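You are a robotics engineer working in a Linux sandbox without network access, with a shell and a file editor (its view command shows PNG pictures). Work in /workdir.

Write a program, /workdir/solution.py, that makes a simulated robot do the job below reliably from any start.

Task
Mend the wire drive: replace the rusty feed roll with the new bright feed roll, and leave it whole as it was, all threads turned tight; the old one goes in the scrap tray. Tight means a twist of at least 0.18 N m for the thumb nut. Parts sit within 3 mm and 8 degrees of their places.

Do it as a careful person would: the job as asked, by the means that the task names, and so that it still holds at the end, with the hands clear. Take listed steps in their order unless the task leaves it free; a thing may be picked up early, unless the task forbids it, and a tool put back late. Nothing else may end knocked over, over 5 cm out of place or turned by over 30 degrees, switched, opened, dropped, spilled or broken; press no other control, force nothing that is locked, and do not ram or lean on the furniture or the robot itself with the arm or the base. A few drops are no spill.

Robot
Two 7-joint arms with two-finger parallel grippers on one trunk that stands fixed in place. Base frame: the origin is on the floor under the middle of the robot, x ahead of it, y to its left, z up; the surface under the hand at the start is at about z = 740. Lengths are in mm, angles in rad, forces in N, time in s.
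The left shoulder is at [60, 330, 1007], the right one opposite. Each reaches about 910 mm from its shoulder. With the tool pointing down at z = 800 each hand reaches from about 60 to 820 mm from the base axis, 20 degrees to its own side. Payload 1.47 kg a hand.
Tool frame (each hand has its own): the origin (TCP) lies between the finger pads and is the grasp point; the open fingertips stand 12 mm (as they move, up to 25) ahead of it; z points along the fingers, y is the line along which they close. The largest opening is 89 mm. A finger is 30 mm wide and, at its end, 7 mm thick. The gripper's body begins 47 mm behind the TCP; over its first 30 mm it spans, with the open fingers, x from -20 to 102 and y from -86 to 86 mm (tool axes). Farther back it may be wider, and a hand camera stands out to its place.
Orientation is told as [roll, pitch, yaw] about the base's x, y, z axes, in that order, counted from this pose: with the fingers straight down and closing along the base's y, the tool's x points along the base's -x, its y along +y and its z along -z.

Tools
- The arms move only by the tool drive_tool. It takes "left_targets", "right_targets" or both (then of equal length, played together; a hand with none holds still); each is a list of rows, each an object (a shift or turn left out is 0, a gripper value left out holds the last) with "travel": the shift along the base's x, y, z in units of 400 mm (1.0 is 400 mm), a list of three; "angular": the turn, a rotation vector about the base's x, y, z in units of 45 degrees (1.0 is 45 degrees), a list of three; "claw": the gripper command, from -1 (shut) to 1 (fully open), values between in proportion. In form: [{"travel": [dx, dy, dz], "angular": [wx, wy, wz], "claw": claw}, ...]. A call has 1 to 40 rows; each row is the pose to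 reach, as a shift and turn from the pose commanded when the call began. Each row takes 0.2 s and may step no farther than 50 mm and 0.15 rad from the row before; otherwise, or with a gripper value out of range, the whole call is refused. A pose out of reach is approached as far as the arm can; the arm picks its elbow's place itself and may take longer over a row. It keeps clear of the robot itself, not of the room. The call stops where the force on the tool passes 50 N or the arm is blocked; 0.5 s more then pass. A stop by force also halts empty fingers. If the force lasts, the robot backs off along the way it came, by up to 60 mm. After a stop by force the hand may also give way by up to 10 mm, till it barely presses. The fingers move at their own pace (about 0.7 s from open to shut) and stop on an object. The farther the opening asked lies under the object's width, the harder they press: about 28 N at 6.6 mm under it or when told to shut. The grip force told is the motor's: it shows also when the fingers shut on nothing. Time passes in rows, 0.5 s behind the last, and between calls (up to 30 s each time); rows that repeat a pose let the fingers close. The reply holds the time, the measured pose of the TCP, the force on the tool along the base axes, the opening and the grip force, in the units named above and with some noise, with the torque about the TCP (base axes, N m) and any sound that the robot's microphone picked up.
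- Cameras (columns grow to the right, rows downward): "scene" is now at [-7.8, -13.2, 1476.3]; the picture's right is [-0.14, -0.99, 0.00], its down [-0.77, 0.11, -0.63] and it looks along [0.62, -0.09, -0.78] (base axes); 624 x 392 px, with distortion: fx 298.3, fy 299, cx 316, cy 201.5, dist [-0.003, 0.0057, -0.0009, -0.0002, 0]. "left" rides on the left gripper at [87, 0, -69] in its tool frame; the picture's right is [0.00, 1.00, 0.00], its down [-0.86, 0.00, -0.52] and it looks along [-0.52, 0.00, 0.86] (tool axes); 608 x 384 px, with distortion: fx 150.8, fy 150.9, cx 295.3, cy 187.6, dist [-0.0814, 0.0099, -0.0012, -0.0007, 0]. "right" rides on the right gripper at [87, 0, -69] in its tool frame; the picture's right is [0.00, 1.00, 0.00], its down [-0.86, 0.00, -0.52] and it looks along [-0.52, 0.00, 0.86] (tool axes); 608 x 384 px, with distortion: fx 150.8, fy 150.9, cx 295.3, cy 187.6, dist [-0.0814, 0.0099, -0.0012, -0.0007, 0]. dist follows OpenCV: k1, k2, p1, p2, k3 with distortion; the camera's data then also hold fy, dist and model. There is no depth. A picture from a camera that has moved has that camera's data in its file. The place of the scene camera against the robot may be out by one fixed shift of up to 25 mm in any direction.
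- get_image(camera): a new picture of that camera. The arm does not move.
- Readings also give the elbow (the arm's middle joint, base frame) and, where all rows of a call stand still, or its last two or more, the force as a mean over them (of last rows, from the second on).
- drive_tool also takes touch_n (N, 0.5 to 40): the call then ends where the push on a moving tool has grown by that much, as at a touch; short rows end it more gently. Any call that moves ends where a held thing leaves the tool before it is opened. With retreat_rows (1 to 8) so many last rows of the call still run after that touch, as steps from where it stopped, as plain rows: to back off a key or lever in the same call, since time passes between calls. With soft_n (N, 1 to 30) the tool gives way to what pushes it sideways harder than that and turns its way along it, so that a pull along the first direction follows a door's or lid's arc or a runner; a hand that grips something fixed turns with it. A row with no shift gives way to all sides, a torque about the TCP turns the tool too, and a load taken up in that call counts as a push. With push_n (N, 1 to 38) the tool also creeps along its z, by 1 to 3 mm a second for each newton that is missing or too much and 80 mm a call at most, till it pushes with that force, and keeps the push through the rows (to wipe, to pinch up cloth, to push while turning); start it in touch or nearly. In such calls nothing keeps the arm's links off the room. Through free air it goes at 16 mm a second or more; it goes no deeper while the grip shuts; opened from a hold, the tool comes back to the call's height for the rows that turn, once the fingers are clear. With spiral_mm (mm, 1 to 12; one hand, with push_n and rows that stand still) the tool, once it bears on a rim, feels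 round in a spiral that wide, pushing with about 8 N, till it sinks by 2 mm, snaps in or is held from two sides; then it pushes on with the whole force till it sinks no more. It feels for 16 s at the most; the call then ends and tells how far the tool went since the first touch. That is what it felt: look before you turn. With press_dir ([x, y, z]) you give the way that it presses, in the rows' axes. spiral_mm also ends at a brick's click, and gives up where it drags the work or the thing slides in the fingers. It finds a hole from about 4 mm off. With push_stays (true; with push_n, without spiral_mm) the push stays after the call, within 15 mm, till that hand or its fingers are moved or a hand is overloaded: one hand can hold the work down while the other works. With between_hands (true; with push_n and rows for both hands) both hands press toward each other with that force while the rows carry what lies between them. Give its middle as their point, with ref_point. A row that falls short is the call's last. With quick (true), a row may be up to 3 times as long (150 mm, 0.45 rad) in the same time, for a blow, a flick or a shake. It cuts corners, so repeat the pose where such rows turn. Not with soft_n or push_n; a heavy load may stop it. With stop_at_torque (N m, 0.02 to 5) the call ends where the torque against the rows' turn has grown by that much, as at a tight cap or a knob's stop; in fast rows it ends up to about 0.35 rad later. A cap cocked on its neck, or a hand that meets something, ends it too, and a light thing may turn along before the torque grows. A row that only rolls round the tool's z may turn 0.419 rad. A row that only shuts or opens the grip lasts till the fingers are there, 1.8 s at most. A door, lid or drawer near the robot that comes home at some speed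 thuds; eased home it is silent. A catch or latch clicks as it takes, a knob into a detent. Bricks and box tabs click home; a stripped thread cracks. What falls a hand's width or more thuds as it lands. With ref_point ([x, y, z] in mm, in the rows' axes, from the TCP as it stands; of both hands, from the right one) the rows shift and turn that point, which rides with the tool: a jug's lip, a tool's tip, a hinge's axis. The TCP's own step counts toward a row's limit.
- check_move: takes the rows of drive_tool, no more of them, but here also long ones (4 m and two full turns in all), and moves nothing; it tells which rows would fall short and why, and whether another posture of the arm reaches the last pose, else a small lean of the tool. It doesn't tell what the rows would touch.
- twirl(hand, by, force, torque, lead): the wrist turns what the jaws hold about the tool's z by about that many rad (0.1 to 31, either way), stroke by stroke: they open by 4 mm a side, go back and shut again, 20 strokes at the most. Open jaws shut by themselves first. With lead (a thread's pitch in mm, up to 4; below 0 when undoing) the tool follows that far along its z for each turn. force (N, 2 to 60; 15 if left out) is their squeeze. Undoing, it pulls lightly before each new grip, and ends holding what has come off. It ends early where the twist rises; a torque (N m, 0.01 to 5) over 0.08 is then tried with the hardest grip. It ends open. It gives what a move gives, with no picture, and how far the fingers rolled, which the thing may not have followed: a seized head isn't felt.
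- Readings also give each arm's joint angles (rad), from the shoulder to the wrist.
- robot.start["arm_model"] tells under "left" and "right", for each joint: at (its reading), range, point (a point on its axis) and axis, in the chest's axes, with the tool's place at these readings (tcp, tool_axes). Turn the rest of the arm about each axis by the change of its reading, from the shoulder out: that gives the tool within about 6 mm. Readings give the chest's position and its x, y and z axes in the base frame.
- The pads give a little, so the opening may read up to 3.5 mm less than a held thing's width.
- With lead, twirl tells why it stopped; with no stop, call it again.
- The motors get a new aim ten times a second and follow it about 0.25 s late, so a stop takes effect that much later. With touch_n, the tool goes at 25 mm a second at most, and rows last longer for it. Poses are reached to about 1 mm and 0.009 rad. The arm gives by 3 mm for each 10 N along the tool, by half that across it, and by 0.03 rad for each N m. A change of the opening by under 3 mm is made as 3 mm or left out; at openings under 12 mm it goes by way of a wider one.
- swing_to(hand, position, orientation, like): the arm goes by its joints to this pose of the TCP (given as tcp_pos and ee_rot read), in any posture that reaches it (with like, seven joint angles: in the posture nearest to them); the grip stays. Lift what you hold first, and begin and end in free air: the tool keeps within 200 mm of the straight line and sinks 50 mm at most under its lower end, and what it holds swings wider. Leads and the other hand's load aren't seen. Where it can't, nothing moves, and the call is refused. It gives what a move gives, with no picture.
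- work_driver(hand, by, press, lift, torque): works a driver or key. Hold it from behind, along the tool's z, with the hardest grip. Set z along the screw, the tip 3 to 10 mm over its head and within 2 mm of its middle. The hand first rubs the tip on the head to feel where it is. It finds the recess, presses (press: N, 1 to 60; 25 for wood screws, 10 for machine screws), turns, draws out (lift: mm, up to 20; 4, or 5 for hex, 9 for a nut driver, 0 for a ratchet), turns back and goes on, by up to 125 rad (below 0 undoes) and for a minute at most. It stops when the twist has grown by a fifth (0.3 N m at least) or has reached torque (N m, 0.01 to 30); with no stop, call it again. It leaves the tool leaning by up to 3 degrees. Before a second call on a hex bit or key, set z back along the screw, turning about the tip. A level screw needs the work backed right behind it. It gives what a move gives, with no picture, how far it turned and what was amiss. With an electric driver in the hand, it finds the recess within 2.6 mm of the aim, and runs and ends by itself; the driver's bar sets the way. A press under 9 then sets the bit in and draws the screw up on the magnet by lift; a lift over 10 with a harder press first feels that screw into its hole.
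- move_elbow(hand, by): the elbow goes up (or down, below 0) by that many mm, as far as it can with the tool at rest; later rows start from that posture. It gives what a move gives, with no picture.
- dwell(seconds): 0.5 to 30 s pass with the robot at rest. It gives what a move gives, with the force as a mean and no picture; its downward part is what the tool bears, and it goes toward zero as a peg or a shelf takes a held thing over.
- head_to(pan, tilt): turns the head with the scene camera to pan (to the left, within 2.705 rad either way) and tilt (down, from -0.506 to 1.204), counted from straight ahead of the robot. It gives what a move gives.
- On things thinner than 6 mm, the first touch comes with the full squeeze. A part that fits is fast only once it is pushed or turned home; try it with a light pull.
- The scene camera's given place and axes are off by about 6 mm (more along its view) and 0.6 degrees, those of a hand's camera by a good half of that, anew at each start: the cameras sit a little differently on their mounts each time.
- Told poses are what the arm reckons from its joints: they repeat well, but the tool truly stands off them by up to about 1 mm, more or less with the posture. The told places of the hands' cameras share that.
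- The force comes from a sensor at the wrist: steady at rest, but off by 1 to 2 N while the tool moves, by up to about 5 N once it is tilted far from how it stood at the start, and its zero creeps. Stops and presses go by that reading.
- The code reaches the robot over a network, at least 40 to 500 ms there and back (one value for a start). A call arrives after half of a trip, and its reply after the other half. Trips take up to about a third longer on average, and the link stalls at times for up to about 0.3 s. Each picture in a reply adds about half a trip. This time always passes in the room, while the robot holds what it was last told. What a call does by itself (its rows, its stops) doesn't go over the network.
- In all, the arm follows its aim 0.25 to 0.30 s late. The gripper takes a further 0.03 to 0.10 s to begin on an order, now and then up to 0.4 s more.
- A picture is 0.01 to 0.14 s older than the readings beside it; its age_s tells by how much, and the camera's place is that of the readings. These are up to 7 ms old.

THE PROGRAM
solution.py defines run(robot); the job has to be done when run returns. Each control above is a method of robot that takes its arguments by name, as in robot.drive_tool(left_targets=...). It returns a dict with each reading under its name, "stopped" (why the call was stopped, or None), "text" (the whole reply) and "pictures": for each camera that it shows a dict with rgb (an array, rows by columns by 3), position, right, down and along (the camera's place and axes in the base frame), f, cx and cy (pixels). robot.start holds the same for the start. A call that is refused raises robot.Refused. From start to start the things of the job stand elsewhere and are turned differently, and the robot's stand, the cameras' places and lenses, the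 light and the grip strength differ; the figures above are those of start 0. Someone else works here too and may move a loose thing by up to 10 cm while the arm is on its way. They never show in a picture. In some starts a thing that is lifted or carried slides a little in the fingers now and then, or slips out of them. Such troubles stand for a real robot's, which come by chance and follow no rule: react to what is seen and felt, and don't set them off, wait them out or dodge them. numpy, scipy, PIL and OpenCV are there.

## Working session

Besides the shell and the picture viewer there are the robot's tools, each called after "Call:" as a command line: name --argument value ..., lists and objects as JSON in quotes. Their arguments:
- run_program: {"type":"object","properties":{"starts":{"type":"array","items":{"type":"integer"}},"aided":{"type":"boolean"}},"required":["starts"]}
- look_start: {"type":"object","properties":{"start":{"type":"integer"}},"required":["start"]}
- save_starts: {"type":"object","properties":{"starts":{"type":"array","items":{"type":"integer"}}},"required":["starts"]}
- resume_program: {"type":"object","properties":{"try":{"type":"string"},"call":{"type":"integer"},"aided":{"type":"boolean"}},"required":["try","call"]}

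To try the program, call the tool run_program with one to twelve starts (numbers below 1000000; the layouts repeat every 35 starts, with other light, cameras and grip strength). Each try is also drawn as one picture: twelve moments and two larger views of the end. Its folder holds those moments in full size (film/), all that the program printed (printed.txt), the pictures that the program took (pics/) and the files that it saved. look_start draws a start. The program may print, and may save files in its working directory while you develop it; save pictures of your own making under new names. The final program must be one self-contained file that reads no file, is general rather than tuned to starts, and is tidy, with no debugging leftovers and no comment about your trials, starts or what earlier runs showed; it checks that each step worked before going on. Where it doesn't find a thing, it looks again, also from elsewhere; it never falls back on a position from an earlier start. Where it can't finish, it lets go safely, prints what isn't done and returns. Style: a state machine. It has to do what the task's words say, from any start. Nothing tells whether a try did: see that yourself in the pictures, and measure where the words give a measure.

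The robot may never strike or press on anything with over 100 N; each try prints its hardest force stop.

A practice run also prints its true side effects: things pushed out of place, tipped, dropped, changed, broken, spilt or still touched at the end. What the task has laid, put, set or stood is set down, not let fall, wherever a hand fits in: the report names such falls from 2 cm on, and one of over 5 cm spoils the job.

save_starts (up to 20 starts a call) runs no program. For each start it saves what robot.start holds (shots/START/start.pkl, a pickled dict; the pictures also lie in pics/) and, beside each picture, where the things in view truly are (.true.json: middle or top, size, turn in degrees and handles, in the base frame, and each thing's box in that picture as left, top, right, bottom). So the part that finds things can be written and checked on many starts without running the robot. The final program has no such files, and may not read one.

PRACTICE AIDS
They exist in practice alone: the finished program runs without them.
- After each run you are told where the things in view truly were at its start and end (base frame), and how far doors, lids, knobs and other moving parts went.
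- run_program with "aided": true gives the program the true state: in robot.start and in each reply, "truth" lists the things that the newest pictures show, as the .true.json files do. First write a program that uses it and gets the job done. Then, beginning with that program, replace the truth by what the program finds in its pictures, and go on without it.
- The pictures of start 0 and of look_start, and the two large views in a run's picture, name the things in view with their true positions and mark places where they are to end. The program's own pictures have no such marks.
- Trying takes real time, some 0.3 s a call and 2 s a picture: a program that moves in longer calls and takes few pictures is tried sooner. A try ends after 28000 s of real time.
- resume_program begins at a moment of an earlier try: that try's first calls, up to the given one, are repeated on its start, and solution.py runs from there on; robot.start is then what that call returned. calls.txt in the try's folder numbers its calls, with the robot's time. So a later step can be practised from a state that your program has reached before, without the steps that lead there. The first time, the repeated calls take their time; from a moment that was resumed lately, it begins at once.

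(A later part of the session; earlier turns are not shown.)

Call:
run_program --starts '[2036,2037,2038,2039,2040,2041,2042,2043,2044,2045,2046,2047]'

```text
start 2036: the program ran to its end; ended at 615 s after 316 calls; force stops 0; side effects: none; picture: runs/047_start2036/film.png
truly, at the start (base frame, mm): bright feed roll middle [618.0, 83.0, 817.0], turned -90.0 degrees; bright feed roll middle [434.0, 241.0, 747.0], turned -123.0 degrees; axle bridge middle [618.0, 50.0, 841.0], turned -90.0 degrees; thumb nut middle [618.0, 83.0, 853.0], turned -90.0 degrees; thumb nut middle [618.0, 17.0, 853.0], turned -90.0 degrees; finger guard middle [610.0, 50.0, 865.0], turned -90.0 degrees; rusty feed roll middle [618.0, 17.0, 817.0], turned -90.0 degrees; scrap top [588.0, -210.0, 744.0], turned -90.0 degrees; scrap tray middle [588.0, -210.0, 755.0], turned -90.0 degrees
truly, at the end (base frame, mm): bright feed roll middle [618.0, 83.0, 817.0], turned -90.0 degrees; brass spacer middle [618.0, 83.0, 830.0], turned -90.0 degrees; bright feed roll middle [618.0, 17.0, 817.0], turned -124.0 degrees; brass spacer middle [618.0, 17.0, 830.0], turned -90.0 degrees; axle bridge middle [618.0, 50.0, 841.0], turned -90.0 degrees; thumb nut middle [618.0, 83.0, 853.0], turned -135.0 degrees; thumb nut middle [618.0, 17.0, 853.0], turned 169.0 degrees; finger guard middle [610.0, 50.0, 865.0], turned -90.0 degrees; rusty feed roll middle [584.0, -210.0, 751.0], turned -90.0 degrees; scrap top [588.0, -210.0, 744.0], turned -90.0 degrees; scrap tray middle [588.0, -210.0, 755.0], turned -90.0 degrees
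The new roll is upright on the table.
The finger guard is upright on the table.
The left thumb nut is upright on the table.
The right thumb nut is upright on the table.
The axle bridge is upright on the table.
The spacer is upright on the table.
The rusty roll is in the scrap tray.
The new roll is fitted to the drive.
The spacer is fitted to the drive.
The axle bridge is fitted to the drive.
The right thumb nut was turned by 38 rad, with 0.32 N m at the end.
The right thumb nut is fitted to the drive.
The left thumb nut was turned by 38 rad, with 0.40 N m at the end.
The left thumb nut is fitted to the drive.
The finger guard is fitted to the drive.

start 2037: the program ran to its end; ended at 614 s after 318 calls; force stops 0; side effects: none; picture: runs/047_start2037/film.png
truly, at the start (base frame, mm): bright feed roll middle [668.0, 83.0, 817.0], turned -90.0 degrees; bright feed roll middle [685.0, 318.0, 747.0], turned 57.0 degrees; axle bridge middle [668.0, 50.0, 841.0], turned -90.0 degrees; thumb nut middle [668.0, 83.0, 853.0], turned -90.0 degrees; thumb nut middle [668.0, 17.0, 853.0], turned -90.0 degrees; finger guard middle [660.0, 50.0, 865.0], turned -90.0 degrees; rusty feed roll middle [668.0, 17.0, 817.0], turned -90.0 degrees; scrap top [638.0, -210.0, 744.0], turned -90.0 degrees; scrap tray middle [638.0, -210.0, 755.0], turned -90.0 degrees
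truly, at the end (base frame, mm): bright feed roll middle [668.0, 83.0, 817.0], turned -90.0 degrees; brass spacer middle [668.0, 83.0, 830.0], turned -90.0 degrees; bright feed roll middle [669.0, 17.0, 817.0], turned 57.0 degrees; brass spacer middle [668.0, 17.0, 830.0], turned -119.0 degrees; axle bridge middle [668.0, 50.0, 841.0], turned -90.0 degrees; thumb nut middle [668.0, 83.0, 853.0], turned 168.0 degrees; thumb nut middle [668.0, 17.0, 853.0], turned 176.0 degrees; finger guard middle [660.0, 50.0, 865.0], turned -90.0 degrees; rusty feed roll middle [633.0, -215.0, 751.0], turned -90.0 degrees; scrap top [638.0, -210.0, 744.0], turned -90.0 degrees
The new roll is upright on the table.
The finger guard is upright on the table.
The left thumb nut is upright on the table.
The right thumb nut is upright on the table.
The axle bridge is upright on the table.
The spacer is upright on the table.
The rusty roll is in the scrap tray.
The new roll is fitted to the drive.
The spacer is fitted to the drive.
The axle bridge is fitted to the drive.
The right thumb nut was turned by 38 rad, with 0.42 N m at the end.
The right thumb nut is fitted to the drive.
The left thumb nut was turned by 38 rad, with 0.43 N m at the end.
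The left thumb nut is fitted to the drive.
The finger guard is fitted to the drive.

start 2038: the program ran to its end; ended at 654 s after 348 calls; force stops 0; side effects: none; picture: runs/047_start2038/film.png
truly, at the start (base frame, mm): bright feed roll middle [618.0, 133.0, 817.0], turned -90.0 degrees; bright feed roll middle [430.0, 257.0, 747.0], turned -45.0 degrees; axle bridge middle [618.0, 100.0, 841.0], turned -90.0 degrees; thumb nut middle [618.0, 133.0, 853.0], turned -90.0 degrees; thumb nut middle [618.0, 67.0, 853.0], turned -90.0 degrees; finger guard middle [610.0, 100.0, 865.0], turned -90.0 degrees; rusty feed roll middle [618.0, 67.0, 817.0], turned -90.0 degrees; scrap top [588.0, -160.0, 744.0], turned -90.0 degrees; scrap tray middle [588.0, -160.0, 755.0], turned -90.0 degrees
truly, at the end (base frame, mm): bright feed roll middle [618.0, 133.0, 817.0], turned -90.0 degrees; brass spacer middle [618.0, 133.0, 830.0], turned -90.0 degrees; bright feed roll middle [618.0, 67.0, 817.0], turned -45.0 degrees; brass spacer middle [618.0, 67.0, 830.0], turned -78.0 degrees; axle bridge middle [618.0, 100.0, 841.0], turned -90.0 degrees; thumb nut middle [618.0, 133.0, 853.0], turned 159.0 degrees; thumb nut middle [618.0, 67.0, 853.0], turned 176.0 degrees; finger guard middle [610.0, 100.0, 865.0], turned -90.0 degrees; rusty feed roll middle [587.0, -162.0, 751.0], turned -90.0 degrees; scrap top [588.0, -160.0, 744.0], turned -90.0 degrees; scrap tray middle [588.0, -160.0, 755.0], turned -90.0 degrees
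The new roll is upright on the table.
The finger guard is upright on the table.
The left thumb nut is upright on the table.
The right thumb nut is upright on the table.
The axle bridge is upright on the table.
The spacer is upright on the table.
The rusty roll is in the scrap tray.
The new roll is fitted to the drive.
PICK: the fingers shut to 0.0 mm on the spacer
The spacer is fitted to the drive.
The axle bridge is fitted to the drive.
The right thumb nut was turned by 38 rad, with 0.36 N m at the end.
The right thumb nut is fitted to the drive.
The left thumb nut was turned by 38 rad, with 0.33 N m at the end.
The left thumb nut is fitted to the drive.
The finger guard is fitted to the drive.

start 2039: the program ran to its end; ended at 674 s after 336 calls; force stops 0; side effects: none; picture: runs/047_start2039/film.png
truly, at the start (base frame, mm): bright feed roll middle [668.0, 83.0, 817.0], turned -90.0 degrees; bright feed roll middle [594.0, 242.0, 747.0], turned 78.0 degrees; axle bridge middle [668.0, 50.0, 841.0], turned -90.0 degrees; thumb nut middle [668.0, 83.0, 853.0], turned -90.0 degrees; thumb nut middle [668.0, 17.0, 853.0], turned -90.0 degrees; finger guard middle [660.0, 50.0, 865.0], turned -90.0 degrees; rusty feed roll middle [668.0, 17.0, 817.0], turned -90.0 degrees; scrap top [638.0, -210.0, 744.0], turned -90.0 degrees
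truly, at the end (base frame, mm): bright feed roll middle [668.0, 83.0, 817.0], turned -90.0 degrees; brass spacer middle [668.0, 83.0, 830.0], turned -90.0 degrees; bright feed roll middle [668.0, 17.0, 817.0], turned 78.0 degrees; brass spacer middle [668.0, 17.0, 830.0], turned 8.0 degrees; axle bridge middle [669.0, 49.0, 841.0], turned -90.0 degrees; thumb nut middle [668.0, 83.0, 853.0], turned -134.0 degrees; thumb nut middle [668.0, 17.0, 853.0], turned 176.0 degrees; finger guard middle [660.0, 50.0, 865.0], turned -90.0 degrees; rusty feed roll middle [635.0, -207.0, 751.0], turned -90.0 degrees; scrap top [638.0, -210.0, 744.0], turned -90.0 degrees
The new roll is upright on the table.
The finger guard is upright on the table.
The left thumb nut is upright on the table.
The right thumb nut is upright on the table.
The axle bridge is upright on the table.
The spacer is upright on the table.
The rusty roll is in the scrap tray.
The new roll is fitted to the drive.
PICK: the fingers shut to 0.0 mm on the spacer
The spacer is fitted to the drive.
The axle bridge is fitted to the drive.
The right thumb nut was turned by 38 rad, with 0.38 N m at the end.
The right thumb nut is fitted to the drive.
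The left thumb nut was turned by 38 rad, with 0.35 N m at the end.
The left thumb nut is fitted to the drive.
The finger guard is fitted to the drive.

start 2040: the program ran to its end; ended at 748 s after 328 calls; force stops 0; side effects: none; picture: runs/047_start2040/film.png
truly, at the start (base frame, mm): bright feed roll middle [668.0, -67.0, 817.0], turned -90.0 degrees; bright feed roll middle [675.0, 124.0, 747.0], turned -139.0 degrees; axle bridge middle [668.0, -100.0, 841.0], turned -90.0 degrees; thumb nut middle [668.0, -67.0, 853.0], turned -90.0 degrees; thumb nut middle [668.0, -133.0, 853.0], turned -90.0 degrees; finger guard middle [660.0, -100.0, 865.0], turned -90.0 degrees; rusty feed roll middle [668.0, -133.0, 817.0], turned -90.0 degrees; scrap top [638.0, -360.0, 744.0], turned -90.0 degrees; scrap tray middle [638.0, -360.0, 755.0], turned -90.0 degrees
truly, at the end (base frame, mm): bright feed roll middle [668.0, -67.0, 817.0], turned -90.0 degrees; brass spacer middle [668.0, -67.0, 830.0], turned -90.0 degrees; bright feed roll middle [669.0, -133.0, 817.0], turned -136.0 degrees; brass spacer middle [669.0, -133.0, 830.0], turned -90.0 degrees; axle bridge middle [669.0, -99.0, 841.0], turned -90.0 degrees; thumb nut middle [668.0, -67.0, 853.0], turned 173.0 degrees; thumb nut middle [668.0, -133.0, 853.0], turned 149.0 degrees; finger guard middle [660.0, -100.0, 865.0], turned -90.0 degrees; rusty feed roll middle [638.0, -361.0, 751.0], turned -90.0 degrees; scrap top [638.0, -360.0, 744.0], turned -90.0 degrees
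The new roll is upright on the table.
The finger guard is upright on the table.
The left thumb nut is upright on the table.
The right thumb nut is upright on the table.
The axle bridge is upright on the table.
The spacer is upright on the table.
The rusty roll is in the scrap tray.
The new roll is fitted to the drive.
The spacer is fitted to the drive.
The axle bridge is fitted to the drive.
The right thumb nut was turned by 38 rad, with 0.40 N m at the end.
The right thumb nut is fitted to the drive.
The left thumb nut was turned by 38 rad, with 0.44 N m at the end.
The left thumb nut is fitted to the drive.
The finger guard is fitted to the drive.

start 2041: the program ran to its end; ended at 741 s after 363 calls; force stops 0; side effects: none; picture: runs/047_start2041/film.png
truly, at the start (base frame, mm): bright feed roll middle [618.0, 83.0, 817.0], turned -90.0 degrees; bright feed roll middle [469.0, 103.0, 747.0], turned -97.0 degrees; axle bridge middle [618.0, 50.0, 841.0], turned -90.0 degrees; thumb nut middle [618.0, 83.0, 853.0], turned -90.0 degrees; thumb nut middle [618.0, 17.0, 853.0], turned -90.0 degrees; finger guard middle [610.0, 50.0, 865.0], turned -90.0 degrees; rusty feed roll middle [618.0, 17.0, 817.0], turned -90.0 degrees; scrap top [588.0, -210.0, 744.0], turned -90.0 degrees; scrap tray middle [588.0, -210.0, 755.0], turned -90.0 degrees
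truly, at the end (base frame, mm): bright feed roll middle [618.0, 83.0, 817.0], turned -90.0 degrees; brass spacer middle [618.0, 83.0, 830.0], turned -90.0 degrees; bright feed roll middle [618.0, 17.0, 817.0], turned -97.0 degrees; brass spacer middle [619.0, 17.0, 830.0], turned -90.0 degrees; axle bridge middle [619.0, 50.0, 841.0], turned -90.0 degrees; thumb nut middle [618.0, 83.0, 853.0], turned -142.0 degrees; thumb nut middle [618.0, 17.0, 853.0], turned 170.0 degrees; finger guard middle [610.0, 50.0, 865.0], turned -90.0 degrees; rusty feed roll middle [590.0, -214.0, 751.0], turned -90.0 degrees; scrap top [588.0, -210.0, 744.0], turned -90.0 degrees; scrap tray middle [588.0, -210.0, 755.0], turned -90.0 degrees
The new roll is upright on the table.
The finger guard is upright on the table.
The left thumb nut is upright on the table.
The right thumb nut is upright on the table.
The axle bridge is upright on the table.
The spacer is upright on the table.
The rusty roll is in the scrap tray.
The new roll is fitted to the drive.
The spacer is fitted to the drive.
PICK: the fingers shut to 0.0 mm on the axle bridge
The axle bridge is fitted to the drive.
The right thumb nut was turned by 38 rad, with 0.38 N m at the end.
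The right thumb nut is fitted to the drive.
The left thumb nut was turned by 38 rad, with 0.38 N m at the end.
The left thumb nut is fitted to the drive.
The finger guard is fitted to the drive.

start 2042: the program ran to its end; ended at 635 s after 299 calls; force stops 0; side effects: none; picture: runs/047_start2042/film.png
truly, at the start (base frame, mm): bright feed roll middle [618.0, 233.0, 817.0], turned -90.0 degrees; bright feed roll middle [417.0, 251.0, 747.0], turned -2.0 degrees; axle bridge middle [618.0, 200.0, 841.0], turned -90.0 degrees; thumb nut middle [618.0, 233.0, 853.0], turned -90.0 degrees; thumb nut middle [618.0, 167.0, 853.0], turned -90.0 degrees; finger guard middle [610.0, 200.0, 865.0], turned -90.0 degrees; rusty feed roll middle [618.0, 167.0, 817.0], turned -90.0 degrees; scrap top [588.0, -60.0, 744.0], turned -90.0 degrees
truly, at the end (base frame, mm): bright feed roll middle [618.0, 233.0, 817.0], turned -90.0 degrees; bright feed roll middle [618.0, 167.0, 817.0], turned -2.0 degrees; axle bridge middle [619.0, 200.0, 841.0], turned -90.0 degrees; thumb nut middle [618.0, 233.0, 853.0], turned -139.0 degrees; thumb nut middle [618.0, 167.0, 853.0], turned 163.0 degrees; finger guard middle [610.0, 200.0, 865.0], turned -90.0 degrees; rusty feed roll middle [588.0, -57.0, 751.0], turned -90.0 degrees; scrap top [588.0, -60.0, 744.0], turned -90.0 degrees
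The new roll is upright on the table.
The finger guard is upright on the table.
The left thumb nut is upright on the table.
The right thumb nut is upright on the table.
The axle bridge is upright on the table.
The spacer is upright on the table.
The rusty roll is in the scrap tray.
The new roll is fitted to the drive.
The spacer is fitted to the drive.
The axle bridge is fitted to the drive.
The right thumb nut was turned by 38 rad, with 0.35 N m at the end.
The right thumb nut is fitted to the drive.
The left thumb nut was turned by 38 rad, with 0.34 N m at the end.
The left thumb nut is fitted to the drive.
The finger guard is fitted to the drive.

start 2043: the program ran to its end; ended at 709 s after 349 calls; force stops 0; side effects: none; picture: runs/047_start2043/film.png
truly, at the start (base frame, mm): bright feed roll middle [618.0, 133.0, 817.0], turned -90.0 degrees; bright feed roll middle [448.0, 251.0, 747.0], turned -88.0 degrees; axle bridge middle [618.0, 100.0, 841.0], turned -90.0 degrees; thumb nut middle [618.0, 133.0, 853.0], turned -90.0 degrees; thumb nut middle [618.0, 67.0, 853.0], turned -90.0 degrees; finger guard middle [610.0, 100.0, 865.0], turned -90.0 degrees; rusty feed roll middle [618.0, 67.0, 817.0], turned -90.0 degrees; scrap top [588.0, -160.0, 744.0], turned -90.0 degrees; scrap tray middle [588.0, -160.0, 755.0], turned -90.0 degrees
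truly, at the end (base frame, mm): bright feed roll middle [618.0, 133.0, 817.0], turned -90.0 degrees; brass spacer middle [618.0, 133.0, 830.0], turned -90.0 degrees; bright feed roll middle [618.0, 66.0, 817.0], turned -91.0 degrees; brass spacer middle [618.0, 67.0, 830.0], turned -151.0 degrees; axle bridge middle [619.0, 100.0, 841.0], turned -91.0 degrees; thumb nut middle [618.0, 133.0, 853.0], turned 161.0 degrees; thumb nut middle [618.0, 67.0, 853.0], turned 155.0 degrees; finger guard middle [610.0, 100.0, 865.0], turned -90.0 degrees; rusty feed roll middle [587.0, -163.0, 751.0], turned -90.0 degrees; scrap top [588.0, -160.0, 744.0], turned -90.0 degrees; scrap tray middle [588.0, -160.0, 755.0], turned -90.0 degrees
The new roll is upright on the table.
The finger guard is upright on the table.
The left thumb nut is upright on the table.
The right thumb nut is upright on the table.
The axle bridge is upright on the table.
The spacer is upright on the table.
The rusty roll is in the scrap tray.
The new roll is fitted to the drive.
The spacer is fitted to the drive.
The axle bridge is fitted to the drive.
The right thumb nut was turned by 38 rad, with 0.37 N m at the end.
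The right thumb nut is fitted to the drive.
The left thumb nut was turned by 38 rad, with 0.35 N m at the end.
The left thumb nut is fitted to the drive.
SEAT: the finger guard has left the fingers
The finger guard is fitted to the drive.

start 2044: the program ran to its end; ended at 761 s after 326 calls; force stops 0; side effects: none; picture: runs/047_start2044/film.png
truly, at the start (base frame, mm): bright feed roll middle [668.0, -17.0, 817.0], turned -90.0 degrees; bright feed roll middle [756.0, 187.0, 747.0], turned -41.0 degrees; axle bridge middle [668.0, -50.0, 841.0], turned -90.0 degrees; thumb nut middle [668.0, -17.0, 853.0], turned -90.0 degrees; thumb nut middle [668.0, -83.0, 853.0], turned -90.0 degrees; finger guard middle [660.0, -50.0, 865.0], turned -90.0 degrees; rusty feed roll middle [668.0, -83.0, 817.0], turned -90.0 degrees; scrap top [638.0, -310.0, 744.0], turned -90.0 degrees
truly, at the end (base frame, mm): bright feed roll middle [668.0, -17.0, 817.0], turned -90.0 degrees; bright feed roll middle [668.0, -83.0, 817.0], turned -7.0 degrees; brass spacer middle [668.0, -84.0, 830.0], turned -90.0 degrees; axle bridge middle [669.0, -50.0, 841.0], turned -90.0 degrees; thumb nut middle [668.0, -17.0, 853.0], turned 169.0 degrees; thumb nut middle [668.0, -83.0, 853.0], turned 173.0 degrees; finger guard middle [660.0, -50.0, 865.0], turned -90.0 degrees; rusty feed roll middle [638.0, -311.0, 751.0], turned -90.0 degrees; scrap top [638.0, -310.0, 744.0], turned -90.0 degrees
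The new roll is upright on the table.
The finger guard is upright on the table.
The left thumb nut is upright on the table.
The right thumb nut is upright on the table.
The axle bridge is upright on the table.
The spacer is upright on the table.
The rusty roll is in the scrap tray.
The new roll is fitted to the drive.
The spacer is fitted to the drive.
The axle bridge is fitted to the drive.
The right thumb nut was turned by 38 rad, with 0.35 N m at the end.
The right thumb nut is fitted to the drive.
The left thumb nut was turned by 38 rad, with 0.35 N m at the end.
The left thumb nut is fitted to the drive.
The finger guard is fitted to the drive.

start 2045: the program ran to its end; ended at 634 s after 319 calls; force stops 0; side effects: none; picture: runs/047_start2045/film.png
truly, at the start (base frame, mm): bright feed roll middle [618.0, 33.0, 817.0], turned -90.0 degrees; bright feed roll middle [606.0, 234.0, 747.0], turned -123.0 degrees; axle bridge middle [618.0, 0.0, 841.0], turned -90.0 degrees; thumb nut middle [618.0, 33.0, 853.0], turned -90.0 degrees; thumb nut middle [618.0, -33.0, 853.0], turned -90.0 degrees; finger guard middle [610.0, 0.0, 865.0], turned -90.0 degrees; rusty feed roll middle [618.0, -33.0, 817.0], turned -90.0 degrees; scrap top [588.0, -260.0, 744.0], turned -90.0 degrees; scrap tray middle [588.0, -260.0, 755.0], turned -90.0 degrees
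truly, at the end (base frame, mm): bright feed roll middle [618.0, 33.0, 817.0], turned -90.0 degrees; bright feed roll middle [618.0, -33.0, 817.0], turned -124.0 degrees; axle bridge middle [619.0, 0.0, 841.0], turned -90.0 degrees; thumb nut middle [618.0, 33.0, 853.0], turned 171.0 degrees; thumb nut middle [618.0, -33.0, 853.0], turned -132.0 degrees; finger guard middle [610.0, 0.0, 865.0], turned -90.0 degrees; rusty feed roll middle [588.0, -261.0, 751.0], turned -90.0 degrees; scrap top [588.0, -260.0, 744.0], turned -90.0 degrees; scrap tray middle [588.0, -260.0, 755.0], turned -90.0 degrees
The new roll is upright on the table.
The finger guard is upright on the table.
The left thumb nut is upright on the table.
The right thumb nut is upright on the table.
The axle bridge is upright on the table.
The spacer is upright on the table.
The rusty roll is in the scrap tray.
The new roll is fitted to the drive.
The spacer is fitted to the drive.
The axle bridge is fitted to the drive.
The right thumb nut was turned by 38 rad, with 0.33 N m at the end.
The right thumb nut is fitted to the drive.
The left thumb nut was turned by 38 rad, with 0.43 N m at the end.
The left thumb nut is fitted to the drive.
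The finger guard is fitted to the drive.

start 2046: the program ran to its end; ended at 719 s after 308 calls; force stops 0; side effects: none; picture: runs/047_start2046/film.png
truly, at the start (base frame, mm): bright feed roll middle [668.0, -17.0, 817.0], turned -90.0 degrees; bright feed roll middle [542.0, 90.0, 747.0], turned 107.0 degrees; axle bridge middle [668.0, -50.0, 841.0], turned -90.0 degrees; thumb nut middle [668.0, -17.0, 853.0], turned -90.0 degrees; thumb nut middle [668.0, -83.0, 853.0], turned -90.0 degrees; finger guard middle [660.0, -50.0, 865.0], turned -90.0 degrees; rusty feed roll middle [668.0, -83.0, 817.0], turned -90.0 degrees; scrap top [638.0, -310.0, 744.0], turned -90.0 degrees
truly, at the end (base frame, mm): bright feed roll middle [668.0, -17.0, 817.0], turned -90.0 degrees; bright feed roll middle [668.0, -83.0, 817.0], turned 106.0 degrees; brass spacer middle [668.0, -84.0, 830.0], turned -90.0 degrees; axle bridge middle [669.0, -50.0, 841.0], turned -90.0 degrees; thumb nut middle [668.0, -17.0, 853.0], turned 173.0 degrees; thumb nut middle [668.0, -83.0, 853.0], turned 99.0 degrees; finger guard middle [660.0, -50.0, 865.0], turned -90.0 degrees; rusty feed roll middle [638.0, -311.0, 751.0], turned -90.0 degrees; scrap top [638.0, -310.0, 744.0], turned -90.0 degrees
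The new roll is upright on the table.
The finger guard is upright on the table.
The left thumb nut is upright on the table.
The right thumb nut is upright on the table.
The axle bridge is upright on the table.
The spacer is upright on the table.
The rusty roll is in the scrap tray.
The new roll is fitted to the drive.
The spacer is fitted to the drive.
The axle bridge is fitted to the drive.
The right thumb nut was turned by 38 rad, with 0.44 N m at the end.
The right thumb nut is fitted to the drive.
The left thumb nut was turned by 38 rad, with 0.34 N m at the end.
The left thumb nut is fitted to the drive.
The finger guard is fitted to the drive.

start 2047: the program ran to its end; ended at 710 s after 327 calls; force stops 0; side effects: none; picture: runs/047_start2047/film.png
truly, at the start (base frame, mm): bright feed roll middle [618.0, 33.0, 817.0], turned -90.0 degrees; bright feed roll middle [477.0, 75.0, 747.0], turned 161.0 degrees; axle bridge middle [618.0, 0.0, 841.0], turned -90.0 degrees; thumb nut middle [618.0, 33.0, 853.0], turned -90.0 degrees; thumb nut middle [618.0, -33.0, 853.0], turned -90.0 degrees; finger guard middle [610.0, 0.0, 865.0], turned -90.0 degrees; rusty feed roll middle [618.0, -33.0, 817.0], turned -90.0 degrees; scrap top [588.0, -260.0, 744.0], turned -90.0 degrees; scrap tray middle [588.0, -260.0, 755.0], turned -90.0 degrees
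truly, at the end (base frame, mm): bright feed roll middle [618.0, 33.0, 817.0], turned -90.0 degrees; brass spacer middle [618.0, 33.0, 830.0], turned -90.0 degrees; bright feed roll middle [618.0, -33.0, 817.0], turned 161.0 degrees; brass spacer middle [618.0, -33.0, 830.0], turned -90.0 degrees; axle bridge middle [619.0, 0.0, 841.0], turned -90.0 degrees; thumb nut middle [618.0, 33.0, 853.0], turned 159.0 degrees; thumb nut middle [618.0, -33.0, 853.0], turned 154.0 degrees; finger guard middle [610.0, 0.0, 865.0], turned -90.0 degrees; rusty feed roll middle [588.0, -259.0, 751.0], turned -90.0 degrees; scrap top [588.0, -260.0, 744.0], turned -90.0 degrees; scrap tray middle [588.0, -260.0, 755.0], turned -90.0 degrees
The new roll is upright on the table.
The finger guard is upright on the table.
The left thumb nut is upright on the table.
The right thumb nut is upright on the table.
The axle bridge is upright on the table.
The spacer is upright on the table.
The rusty roll is in the scrap tray.
The new roll is fitted to the drive.
The spacer is fitted to the drive.
The axle bridge is fitted to the drive.
The right thumb nut was turned by 38 rad, with 0.33 N m at the end.
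The right thumb nut is fitted to the drive.
The left thumb nut was turned by 38 rad, with 0.34 N m at the end.
The left thumb nut is fitted to the drive.
The finger guard is fitted to the drive.
```

Call:
run_program --starts '[2048,2049,2050,2051,2052,2053,2054,2055,2056,2057,2058,2059]'

```text
start 2048: the program ran to its end; ended at 665 s after 328 calls; force stops 0; side effects: none; picture: runs/048_start2048/film.png
truly, at the start (base frame, mm): bright feed roll middle [668.0, 83.0, 817.0], turned -90.0 degrees; bright feed roll middle [554.0, 239.0, 747.0], turned 36.0 degrees; axle bridge middle [668.0, 50.0, 841.0], turned -90.0 degrees; thumb nut middle [668.0, 83.0, 853.0], turned -90.0 degrees; thumb nut middle [668.0, 17.0, 853.0], turned -90.0 degrees; finger guard middle [660.0, 50.0, 865.0], turned -90.0 degrees; rusty feed roll middle [668.0, 17.0, 817.0], turned -90.0 degrees; scrap top [638.0, -210.0, 744.0], turned -90.0 degrees; scrap tray middle [638.0, -210.0, 755.0], turned -90.0 degrees
truly, at the end (base frame, mm): bright feed roll middle [668.0, 83.0, 817.0], turned -90.0 degrees; brass spacer middle [668.0, 83.0, 830.0], turned -90.0 degrees; bright feed roll middle [667.0, 17.0, 817.0], turned 37.0 degrees; brass spacer middle [668.0, 17.0, 830.0], turned -135.0 degrees; axle bridge middle [668.0, 49.0, 841.0], turned -90.0 degrees; thumb nut middle [668.0, 83.0, 853.0], turned -153.0 degrees; thumb nut middle [668.0, 17.0, 853.0], turned 172.0 degrees; finger guard middle [660.0, 50.0, 865.0], turned -90.0 degrees; rusty feed roll middle [637.0, -210.0, 751.0], turned -90.0 degrees; scrap top [638.0, -210.0, 744.0], turned -90.0 degrees
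The new roll is upright on the table.
The finger guard is upright on the table.
The left thumb nut is upright on the table.
The right thumb nut is upright on the table.
The axle bridge is upright on the table.
The spacer is upright on the table.
The rusty roll is in the scrap tray.
The new roll is fitted to the drive.
The spacer is fitted to the drive.
The axle bridge is fitted to the drive.
The right thumb nut was turned by 38 rad, with 0.47 N m at the end.
The right thumb nut is fitted to the drive.
The left thumb nut was turned by 38 rad, with 0.41 N m at the end.
The left thumb nut is fitted to the drive.
The finger guard is fitted to the drive.

start 2049: the program ran to its end; ended at 772 s after 374 calls; force stops 0; side effects: none; picture: runs/048_start2049/film.png
truly, at the start (base frame, mm): bright feed roll middle [618.0, 33.0, 817.0], turned -90.0 degrees; bright feed roll middle [525.0, 244.0, 747.0], turned 134.0 degrees; axle bridge middle [618.0, 0.0, 841.0], turned -90.0 degrees; thumb nut middle [618.0, 33.0, 853.0], turned -90.0 degrees; thumb nut middle [618.0, -33.0, 853.0], turned -90.0 degrees; finger guard middle [610.0, 0.0, 865.0], turned -90.0 degrees; rusty feed roll middle [618.0, -33.0, 817.0], turned -90.0 degrees; scrap top [588.0, -260.0, 744.0], turned -90.0 degrees
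truly, at the end (base frame, mm): bright feed roll middle [618.0, 33.0, 817.0], turned -90.0 degrees; brass spacer middle [618.0, 33.0, 830.0], turned -90.0 degrees; bright feed roll middle [618.0, -33.0, 817.0], turned 134.0 degrees; brass spacer middle [618.0, -33.0, 830.0], turned -84.0 degrees; axle bridge middle [619.0, 0.0, 841.0], turned -90.0 degrees; thumb nut middle [618.0, 33.0, 853.0], turned 171.0 degrees; thumb nut middle [618.0, -33.0, 853.0], turned 175.0 degrees; finger guard middle [610.0, 0.0, 865.0], turned -90.0 degrees; rusty feed roll middle [588.0, -265.0, 751.0], turned -90.0 degrees; scrap top [588.0, -260.0, 744.0], turned -90.0 degrees; scrap tray middle [588.0, -260.0, 755.0], turned -90.0 degrees
The new roll is upright on the table.
LAY: the finger guard has left the fingers
The finger guard is upright on the table.
The left thumb nut is upright on the table.
The right thumb nut is upright on the table.
The axle bridge is upright on the table.
The spacer is upright on the table.
The rusty roll is in the scrap tray.
The new roll is fitted to the drive.
The spacer is fitted to the drive.
The axle bridge is fitted to the drive.
The right thumb nut was turned by 38 rad, with 0.38 N m at the end.
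The right thumb nut is fitted to the drive.
The left thumb nut was turned by 38 rad, with 0.39 N m at the end.
The left thumb nut is fitted to the drive.
The finger guard is fitted to the drive.

start 2050: the program ran to its end; ended at 591 s after 314 calls; force stops 0; side effects: none; picture: runs/048_start2050/film.png
truly, at the start (base frame, mm): bright feed roll middle [618.0, 33.0, 817.0], turned -90.0 degrees; bright feed roll middle [616.0, 206.0, 747.0], turned 115.0 degrees; axle bridge middle [618.0, 0.0, 841.0], turned -90.0 degrees; thumb nut middle [618.0, 33.0, 853.0], turned -90.0 degrees; thumb nut middle [618.0, -33.0, 853.0], turned -90.0 degrees; finger guard middle [610.0, 0.0, 865.0], turned -90.0 degrees; rusty feed roll middle [618.0, -33.0, 817.0], turned -90.0 degrees; scrap top [588.0, -260.0, 744.0], turned -90.0 degrees
truly, at the end (base frame, mm): bright feed roll middle [618.0, 33.0, 817.0], turned -90.0 degrees; bright feed roll middle [618.0, -33.0, 817.0], turned 143.0 degrees; axle bridge middle [619.0, 0.0, 841.0], turned -90.0 degrees; thumb nut middle [618.0, 33.0, 853.0], turned -138.0 degrees; thumb nut middle [618.0, -33.0, 853.0], turned -134.0 degrees; finger guard middle [610.0, 0.0, 865.0], turned -90.0 degrees; rusty feed roll middle [589.0, -262.0, 751.0], turned -90.0 degrees; scrap top [588.0, -260.0, 744.0], turned -90.0 degrees; scrap tray middle [588.0, -260.0, 755.0], turned -90.0 degrees
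The new roll is upright on the table.
The finger guard is upright on the table.
The left thumb nut is upright on the table.
The right thumb nut is upright on the table.
The axle bridge is upright on the table.
The spacer is upright on the table.
The rusty roll is in the scrap tray.
The new roll is fitted to the drive.
The spacer is fitted to the drive.
The axle bridge is fitted to the drive.
The right thumb nut was turned by 38 rad, with 0.38 N m at the end.
The right thumb nut is fitted to the drive.
The left thumb nut was turned by 38 rad, with 0.41 N m at the end.
The left thumb nut is fitted to the drive.
The finger guard is fitted to the drive.

start 2051: the program ran to its end; ended at 834 s after 412 calls; force stops 0; side effects: none; picture: runs/048_start2051/film.png
truly, at the start (base frame, mm): bright feed roll middle [618.0, 33.0, 817.0], turned -90.0 degrees; bright feed roll middle [630.0, 234.0, 747.0], turned -48.0 degrees; axle bridge middle [618.0, 0.0, 841.0], turned -90.0 degrees; thumb nut middle [618.0, 33.0, 853.0], turned -90.0 degrees; thumb nut middle [618.0, -33.0, 853.0], turned -90.0 degrees; finger guard middle [610.0, 0.0, 865.0], turned -90.0 degrees; rusty feed roll middle [618.0, -33.0, 817.0], turned -90.0 degrees; scrap top [588.0, -260.0, 744.0], turned -90.0 degrees
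truly, at the end (base frame, mm): bright feed roll middle [618.0, 33.0, 817.0], turned -90.0 degrees; bright feed roll middle [618.0, -33.0, 817.0], turned -48.0 degrees; axle bridge middle [618.0, 0.0, 841.0], turned -90.0 degrees; thumb nut middle [618.0, 33.0, 853.0], turned -136.0 degrees; thumb nut middle [618.0, -33.0, 853.0], turned 175.0 degrees; finger guard middle [610.0, 0.0, 865.0], turned -90.0 degrees; rusty feed roll middle [592.0, -264.0, 751.0], turned -95.0 degrees; scrap top [588.0, -260.0, 744.0], turned -90.0 degrees; scrap tray middle [588.0, -260.0, 755.0], turned -90.0 degrees
The new roll is upright on the table.
The finger guard is upright on the table.
The left thumb nut is upright on the table.
The right thumb nut is upright on the table.
LAY: the axle bridge has left the fingers
The axle bridge is upright on the table.
The spacer is upright on the table.
The rusty roll is in the scrap tray.
The new roll is fitted to the drive.
The spacer is fitted to the drive.
The axle bridge is fitted to the drive.
The right thumb nut was turned by 38 rad, with 0.32 N m at the end.
The right thumb nut is fitted to the drive.
The left thumb nut was turned by 38 rad, with 0.41 N m at the end.
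The left thumb nut is fitted to the drive.
PICK: the fingers met something above the finger guard
The finger guard is fitted to the drive.

start 2052: the program ran to its end; ended at 997 s after 431 calls; force stops 0; side effects: none; picture: runs/048_start2052/film.png
truly, at the start (base frame, mm): bright feed roll middle [618.0, 133.0, 817.0], turned -90.0 degrees; bright feed roll middle [507.0, 57.0, 747.0], turned 138.0 degrees; axle bridge middle [618.0, 100.0, 841.0], turned -90.0 degrees; thumb nut middle [618.0, 133.0, 853.0], turned -90.0 degrees; thumb nut middle [618.0, 67.0, 853.0], turned -90.0 degrees; finger guard middle [610.0, 100.0, 865.0], turned -90.0 degrees; rusty feed roll middle [618.0, 67.0, 817.0], turned -90.0 degrees; scrap top [588.0, -160.0, 744.0], turned -90.0 degrees; scrap tray middle [588.0, -160.0, 755.0], turned -90.0 degrees
truly, at the end (base frame, mm): bright feed roll middle [618.0, 133.0, 817.0], turned -90.0 degrees; brass spacer middle [618.0, 133.0, 830.0], turned -90.0 degrees; bright feed roll middle [618.0, 67.0, 817.0], turned -147.0 degrees; brass spacer middle [618.0, 67.0, 830.0], turned -90.0 degrees; axle bridge middle [619.0, 100.0, 841.0], turned -90.0 degrees; thumb nut middle [618.0, 133.0, 853.0], turned -12.0 degrees; thumb nut middle [618.0, 67.0, 853.0], turned -149.0 degrees; finger guard middle [610.0, 100.0, 865.0], turned -90.0 degrees; rusty feed roll middle [594.0, -166.0, 751.0], turned -44.0 degrees; scrap top [588.0, -160.0, 744.0], turned -90.0 degrees; scrap tray middle [588.0, -160.0, 755.0], turned -90.0 degrees
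The new roll is upright on the table.
The finger guard is upright on the table.
The left thumb nut is upright on the table.
The right thumb nut is upright on the table.
The axle bridge is upright on the table.
The spacer is upright on the table.
SCRAP: the rusty roll has left the fingers
The rusty roll is in the scrap tray.
The new roll is fitted to the drive.
The spacer is fitted to the drive.
The axle bridge is fitted to the drive.
The right thumb nut was turned by 38 rad, with 0.41 N m at the end.
The right thumb nut is fitted to the drive.
SEAT: the left thumb nut has left the fingers
SET_DOWN: the left thumb nut has left the fingers
The left thumb nut was turned by 38 rad, with 0.35 N m at the end.
The left thumb nut is fitted to the drive.
The finger guard is fitted to the drive.

start 2053: the program ran to its end; ended at 805 s after 368 calls; force stops 0; side effects: none; picture: runs/048_start2053/film.png
truly, at the start (base frame, mm): bright feed roll middle [618.0, 133.0, 817.0], turned -90.0 degrees; bright feed roll middle [520.0, 252.0, 747.0], turned -84.0 degrees; axle bridge middle [618.0, 100.0, 841.0], turned -90.0 degrees; thumb nut middle [618.0, 133.0, 853.0], turned -90.0 degrees; thumb nut middle [618.0, 67.0, 853.0], turned -90.0 degrees; finger guard middle [610.0, 100.0, 865.0], turned -90.0 degrees; rusty feed roll middle [618.0, 67.0, 817.0], turned -90.0 degrees; scrap top [588.0, -160.0, 744.0], turned -90.0 degrees; scrap tray middle [588.0, -160.0, 755.0], turned -90.0 degrees
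truly, at the end (base frame, mm): bright feed roll middle [618.0, 133.0, 817.0], turned -90.0 degrees; brass spacer middle [618.0, 133.0, 830.0], turned -90.0 degrees; bright feed roll middle [618.0, 67.0, 817.0], turned -100.0 degrees; brass spacer middle [618.0, 68.0, 830.0], turned -135.0 degrees; axle bridge middle [619.0, 100.0, 841.0], turned -90.0 degrees; thumb nut middle [618.0, 133.0, 853.0], turned -172.0 degrees; thumb nut middle [618.0, 67.0, 853.0], turned 144.0 degrees; finger guard middle [610.0, 100.0, 865.0], turned -90.0 degrees; rusty feed roll middle [590.0, -164.0, 751.0], turned -34.0 degrees; scrap top [588.0, -160.0, 744.0], turned -90.0 degrees
The new roll is upright on the table.
The finger guard is upright on the table.
The left thumb nut is upright on the table.
The right thumb nut is upright on the table.
The axle bridge is upright on the table.
The spacer is upright on the table.
SCRAP: the rusty roll has left the fingers
The rusty roll is in the scrap tray.
The new roll is fitted to the drive.
The spacer is fitted to the drive.
The axle bridge is fitted to the drive.
The right thumb nut was turned by 38 rad, with 0.45 N m at the end.
The right thumb nut is fitted to the drive.
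SEAT: the left thumb nut has left the fingers
The left thumb nut was turned by 38 rad, with 0.30 N m at the end.
The left thumb nut is fitted to the drive.
The finger guard is fitted to the drive.

start 2054: the program ran to its end; ended at 653 s after 357 calls; force stops 0; side effects: none; picture: runs/048_start2054/film.png
truly, at the start (base frame, mm): bright feed roll middle [668.0, 83.0, 817.0], turned -90.0 degrees; bright feed roll middle [585.0, 99.0, 747.0], turned -179.0 degrees; axle bridge middle [668.0, 50.0, 841.0], turned -90.0 degrees; thumb nut middle [668.0, 83.0, 853.0], turned -90.0 degrees; thumb nut middle [668.0, 17.0, 853.0], turned -90.0 degrees; finger guard middle [660.0, 50.0, 865.0], turned -90.0 degrees; rusty feed roll middle [668.0, 17.0, 817.0], turned -90.0 degrees; scrap top [638.0, -210.0, 744.0], turned -90.0 degrees
truly, at the end (base frame, mm): bright feed roll middle [668.0, 83.0, 817.0], turned -90.0 degrees; brass spacer middle [668.0, 83.0, 830.0], turned -90.0 degrees; bright feed roll middle [668.0, 17.0, 817.0], turned -89.0 degrees; brass spacer middle [669.0, 17.0, 830.0], turned -151.0 degrees; axle bridge middle [669.0, 50.0, 841.0], turned -90.0 degrees; thumb nut middle [668.0, 83.0, 853.0], turned -33.0 degrees; thumb nut middle [668.0, 17.0, 853.0], turned -134.0 degrees; finger guard middle [660.0, 50.0, 865.0], turned -90.0 degrees; rusty feed roll middle [635.0, -209.0, 751.0], turned -90.0 degrees; scrap top [638.0, -210.0, 744.0], turned -90.0 degrees
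The new roll is upright on the table.
The finger guard is upright on the table.
The left thumb nut is upright on the table.
The right thumb nut is upright on the table.
The axle bridge is upright on the table.
The spacer is upright on the table.
The rusty roll is in the scrap tray.
The new roll is fitted to the drive.
The spacer is fitted to the drive.
PICK: the fingers shut to 0.0 mm on the axle bridge
The axle bridge is fitted to the drive.
The right thumb nut was turned by 38 rad, with 0.34 N m at the end.
The right thumb nut is fitted to the drive.
SEAT: the left thumb nut has left the fingers
The left thumb nut was turned by 38 rad, with 0.38 N m at the end.
The left thumb nut is fitted to the drive.
The finger guard is fitted to the drive.

start 2055: the program ran to its end; ended at 964 s after 460 calls; force stops 0; side effects: none; picture: runs/048_start2055/film.png
truly, at the start (base frame, mm): bright feed roll middle [668.0, 183.0, 817.0], turned -90.0 degrees; bright feed roll middle [475.0, 178.0, 747.0], turned 1.0 degrees; axle bridge middle [668.0, 150.0, 841.0], turned -90.0 degrees; thumb nut middle [668.0, 183.0, 853.0], turned -90.0 degrees; thumb nut middle [668.0, 117.0, 853.0], turned -90.0 degrees; finger guard middle [660.0, 150.0, 865.0], turned -90.0 degrees; rusty feed roll middle [668.0, 117.0, 817.0], turned -90.0 degrees; scrap top [638.0, -110.0, 744.0], turned -90.0 degrees
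truly, at the end (base frame, mm): bright feed roll middle [668.0, 183.0, 817.0], turned -90.0 degrees; bright feed roll middle [668.0, 117.0, 817.0], turned 1.0 degrees; axle bridge middle [669.0, 150.0, 841.0], turned -90.0 degrees; thumb nut middle [668.0, 183.0, 853.0], turned -138.0 degrees; thumb nut middle [668.0, 117.0, 853.0], turned 95.0 degrees; finger guard middle [660.0, 150.0, 865.0], turned -90.0 degrees; rusty feed roll middle [635.0, -109.0, 751.0], turned -45.0 degrees; scrap top [638.0, -110.0, 744.0], turned -90.0 degrees
The new roll is upright on the table.
LAY: the finger guard did not meet the table where it should
The finger guard is upright on the table.
The left thumb nut is upright on the table.
LAY: the right thumb nut has left the fingers
The right thumb nut is upright on the table.
The axle bridge is upright on the table.
The spacer is upright on the table.
The rusty roll is in the scrap tray.
The new roll is fitted to the drive.
The spacer is fitted to the drive.
PICK: the fingers shut to 0.0 mm on the axle bridge
The axle bridge is fitted to the drive.
The right thumb nut was turned by 39 rad, with 0.38 N m at the end.
The right thumb nut is fitted to the drive.
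The left thumb nut was turned by 38 rad, with 0.40 N m at the end.
The left thumb nut is fitted to the drive.
The finger guard is fitted to the drive.

start 2056: the program ran to its end; ended at 629 s after 322 calls; force stops 0; side effects: none; picture: runs/048_start2056/film.png
truly, at the start (base frame, mm): bright feed roll middle [618.0, 133.0, 817.0], turned -90.0 degrees; bright feed roll middle [438.0, 113.0, 747.0], turned -153.0 degrees; axle bridge middle [618.0, 100.0, 841.0], turned -90.0 degrees; thumb nut middle [618.0, 133.0, 853.0], turned -90.0 degrees; thumb nut middle [618.0, 67.0, 853.0], turned -90.0 degrees; finger guard middle [610.0, 100.0, 865.0], turned -90.0 degrees; rusty feed roll middle [618.0, 67.0, 817.0], turned -90.0 degrees; scrap top [588.0, -160.0, 744.0], turned -90.0 degrees; scrap tray middle [588.0, -160.0, 755.0], turned -90.0 degrees
truly, at the end (base frame, mm): bright feed roll middle [618.0, 133.0, 817.0], turned -90.0 degrees; brass spacer middle [618.0, 133.0, 830.0], turned -90.0 degrees; bright feed roll middle [618.0, 67.0, 817.0], turned -153.0 degrees; brass spacer middle [618.0, 67.0, 830.0], turned -90.0 degrees; axle bridge middle [619.0, 100.0, 841.0], turned -90.0 degrees; thumb nut middle [618.0, 133.0, 853.0], turned 177.0 degrees; thumb nut middle [618.0, 67.0, 853.0], turned 163.0 degrees; finger guard middle [610.0, 100.0, 865.0], turned -90.0 degrees; rusty feed roll middle [588.0, -157.0, 751.0], turned -121.0 degrees; scrap top [588.0, -160.0, 744.0], turned -90.0 degrees; scrap tray middle [588.0, -160.0, 755.0], turned -90.0 degrees
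The new roll is upright on the table.
The finger guard is upright on the table.
The left thumb nut is upright on the table.
The right thumb nut is upright on the table.
The axle bridge is upright on the table.
The spacer is upright on the table.
The rusty roll is in the scrap tray.
The new roll is fitted to the drive.
The spacer is fitted to the drive.
The axle bridge is fitted to the drive.
The right thumb nut was turned by 38 rad, with 0.37 N m at the end.
The right thumb nut is fitted to the drive.
The left thumb nut was turned by 38 rad, with 0.32 N m at the end.
The left thumb nut is fitted to the drive.
The finger guard is fitted to the drive.

start 2057: the program ran to its end; ended at 836 s after 366 calls; force stops 0; side effects: none; picture: runs/048_start2057/film.png
truly, at the start (base frame, mm): bright feed roll middle [668.0, -67.0, 817.0], turned -90.0 degrees; bright feed roll middle [653.0, 105.0, 747.0], turned -96.0 degrees; axle bridge middle [668.0, -100.0, 841.0], turned -90.0 degrees; thumb nut middle [668.0, -67.0, 853.0], turned -90.0 degrees; thumb nut middle [668.0, -133.0, 853.0], turned -90.0 degrees; finger guard middle [660.0, -100.0, 865.0], turned -90.0 degrees; rusty feed roll middle [668.0, -133.0, 817.0], turned -90.0 degrees; scrap top [638.0, -360.0, 744.0], turned -90.0 degrees
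truly, at the end (base frame, mm): bright feed roll middle [668.0, -67.0, 817.0], turned -90.0 degrees; bright feed roll middle [668.0, -132.0, 817.0], turned -68.0 degrees; brass spacer middle [668.0, -133.0, 830.0], turned -90.0 degrees; axle bridge middle [669.0, -100.0, 841.0], turned -90.0 degrees; thumb nut middle [668.0, -67.0, 853.0], turned 168.0 degrees; thumb nut middle [668.0, -133.0, 853.0], turned 175.0 degrees; finger guard middle [660.0, -100.0, 865.0], turned -90.0 degrees; rusty feed roll middle [638.0, -361.0, 751.0], turned -95.0 degrees; scrap top [638.0, -360.0, 744.0], turned -90.0 degrees
The new roll is upright on the table.
LAY: the finger guard has left the fingers
The finger guard is upright on the table.
The left thumb nut is upright on the table.
The right thumb nut is upright on the table.
The axle bridge is upright on the table.
The spacer is upright on the table.
The rusty roll is in the scrap tray.
The new roll is fitted to the drive.
The spacer is fitted to the drive.
The axle bridge is fitted to the drive.
The right thumb nut was turned by 38 rad, with 0.36 N m at the end.
The right thumb nut is fitted to the drive.
The left thumb nut was turned by 38 rad, with 0.43 N m at the end.
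The left thumb nut is fitted to the drive.
The finger guard is fitted to the drive.

start 2058: the program ran to its end; ended at 692 s after 324 calls; force stops 0; side effects: none; picture: runs/048_start2058/film.png
truly, at the start (base frame, mm): bright feed roll middle [668.0, 83.0, 817.0], turned -90.0 degrees; bright feed roll middle [642.0, 312.0, 747.0], turned -87.0 degrees; axle bridge middle [668.0, 50.0, 841.0], turned -90.0 degrees; thumb nut middle [668.0, 83.0, 853.0], turned -90.0 degrees; thumb nut middle [668.0, 17.0, 853.0], turned -90.0 degrees; finger guard middle [660.0, 50.0, 865.0], turned -90.0 degrees; rusty feed roll middle [668.0, 17.0, 817.0], turned -90.0 degrees; scrap top [638.0, -210.0, 744.0], turned -90.0 degrees; scrap tray middle [638.0, -210.0, 755.0], turned -90.0 degrees
truly, at the end (base frame, mm): bright feed roll middle [668.0, 83.0, 817.0], turned -90.0 degrees; brass spacer middle [668.0, 83.0, 830.0], turned -90.0 degrees; bright feed roll middle [668.0, 17.0, 817.0], turned -87.0 degrees; brass spacer middle [668.0, 17.0, 830.0], turned -90.0 degrees; axle bridge middle [669.0, 50.0, 841.0], turned -90.0 degrees; thumb nut middle [668.0, 83.0, 853.0], turned 167.0 degrees; thumb nut middle [668.0, 17.0, 853.0], turned 176.0 degrees; finger guard middle [660.0, 50.0, 865.0], turned -90.0 degrees; rusty feed roll middle [636.0, -208.0, 751.0], turned -90.0 degrees; scrap top [638.0, -210.0, 744.0], turned -90.0 degrees
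The new roll is upright on the table.
The finger guard is upright on the table.
The left thumb nut is upright on the table.
The right thumb nut is upright on the table.
The axle bridge is upright on the table.
The spacer is upright on the table.
The rusty roll is in the scrap tray.
The new roll is fitted to the drive.
The spacer is fitted to the drive.
The axle bridge is fitted to the drive.
The right thumb nut was turned by 38 rad, with 0.32 N m at the end.
The right thumb nut is fitted to the drive.
The left thumb nut was turned by 38 rad, with 0.46 N m at the end.
The left thumb nut is fitted to the drive.
The finger guard is fitted to the drive.

start 2059: the program ran to its end; ended at 700 s after 322 calls; force stops 0; side effects: none; picture: runs/048_start2059/film.png
truly, at the start (base frame, mm): bright feed roll middle [618.0, 33.0, 817.0], turned -90.0 degrees; bright feed roll middle [511.0, 189.0, 747.0], turned -15.0 degrees; axle bridge middle [618.0, 0.0, 841.0], turned -90.0 degrees; thumb nut middle [618.0, 33.0, 853.0], turned -90.0 degrees; thumb nut middle [618.0, -33.0, 853.0], turned -90.0 degrees; finger guard middle [610.0, 0.0, 865.0], turned -90.0 degrees; rusty feed roll middle [618.0, -33.0, 817.0], turned -90.0 degrees; scrap top [588.0, -260.0, 744.0], turned -90.0 degrees; scrap tray middle [588.0, -260.0, 755.0], turned -90.0 degrees
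truly, at the end (base frame, mm): bright feed roll middle [618.0, 33.0, 817.0], turned -90.0 degrees; bright feed roll middle [618.0, -33.0, 817.0], turned 15.0 degrees; axle bridge middle [619.0, 0.0, 841.0], turned -90.0 degrees; thumb nut middle [618.0, 33.0, 853.0], turned 170.0 degrees; thumb nut middle [618.0, -33.0, 853.0], turned 112.0 degrees; finger guard middle [610.0, 0.0, 865.0], turned -90.0 degrees; rusty feed roll middle [588.0, -261.0, 751.0], turned -90.0 degrees; scrap top [588.0, -260.0, 744.0], turned -90.0 degrees; scrap tray middle [588.0, -260.0, 755.0], turned -90.0 degrees
The new roll is upright on the table.
The finger guard is upright on the table.
The left thumb nut is upright on the table.
The right thumb nut is upright on the table.
The axle bridge is upright on the table.
The spacer is upright on the table.
The rusty roll is in the scrap tray.
The new roll is fitted to the drive.
The spacer is fitted to the drive.
The axle bridge is fitted to the drive.
The right thumb nut was turned by 38 rad, with 0.41 N m at the end.
The right thumb nut is fitted to the drive.
The left thumb nut was turned by 38 rad, with 0.39 N m at the end.
The left thumb nut is fitted to the drive.
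The finger guard is fitted to the drive.
```

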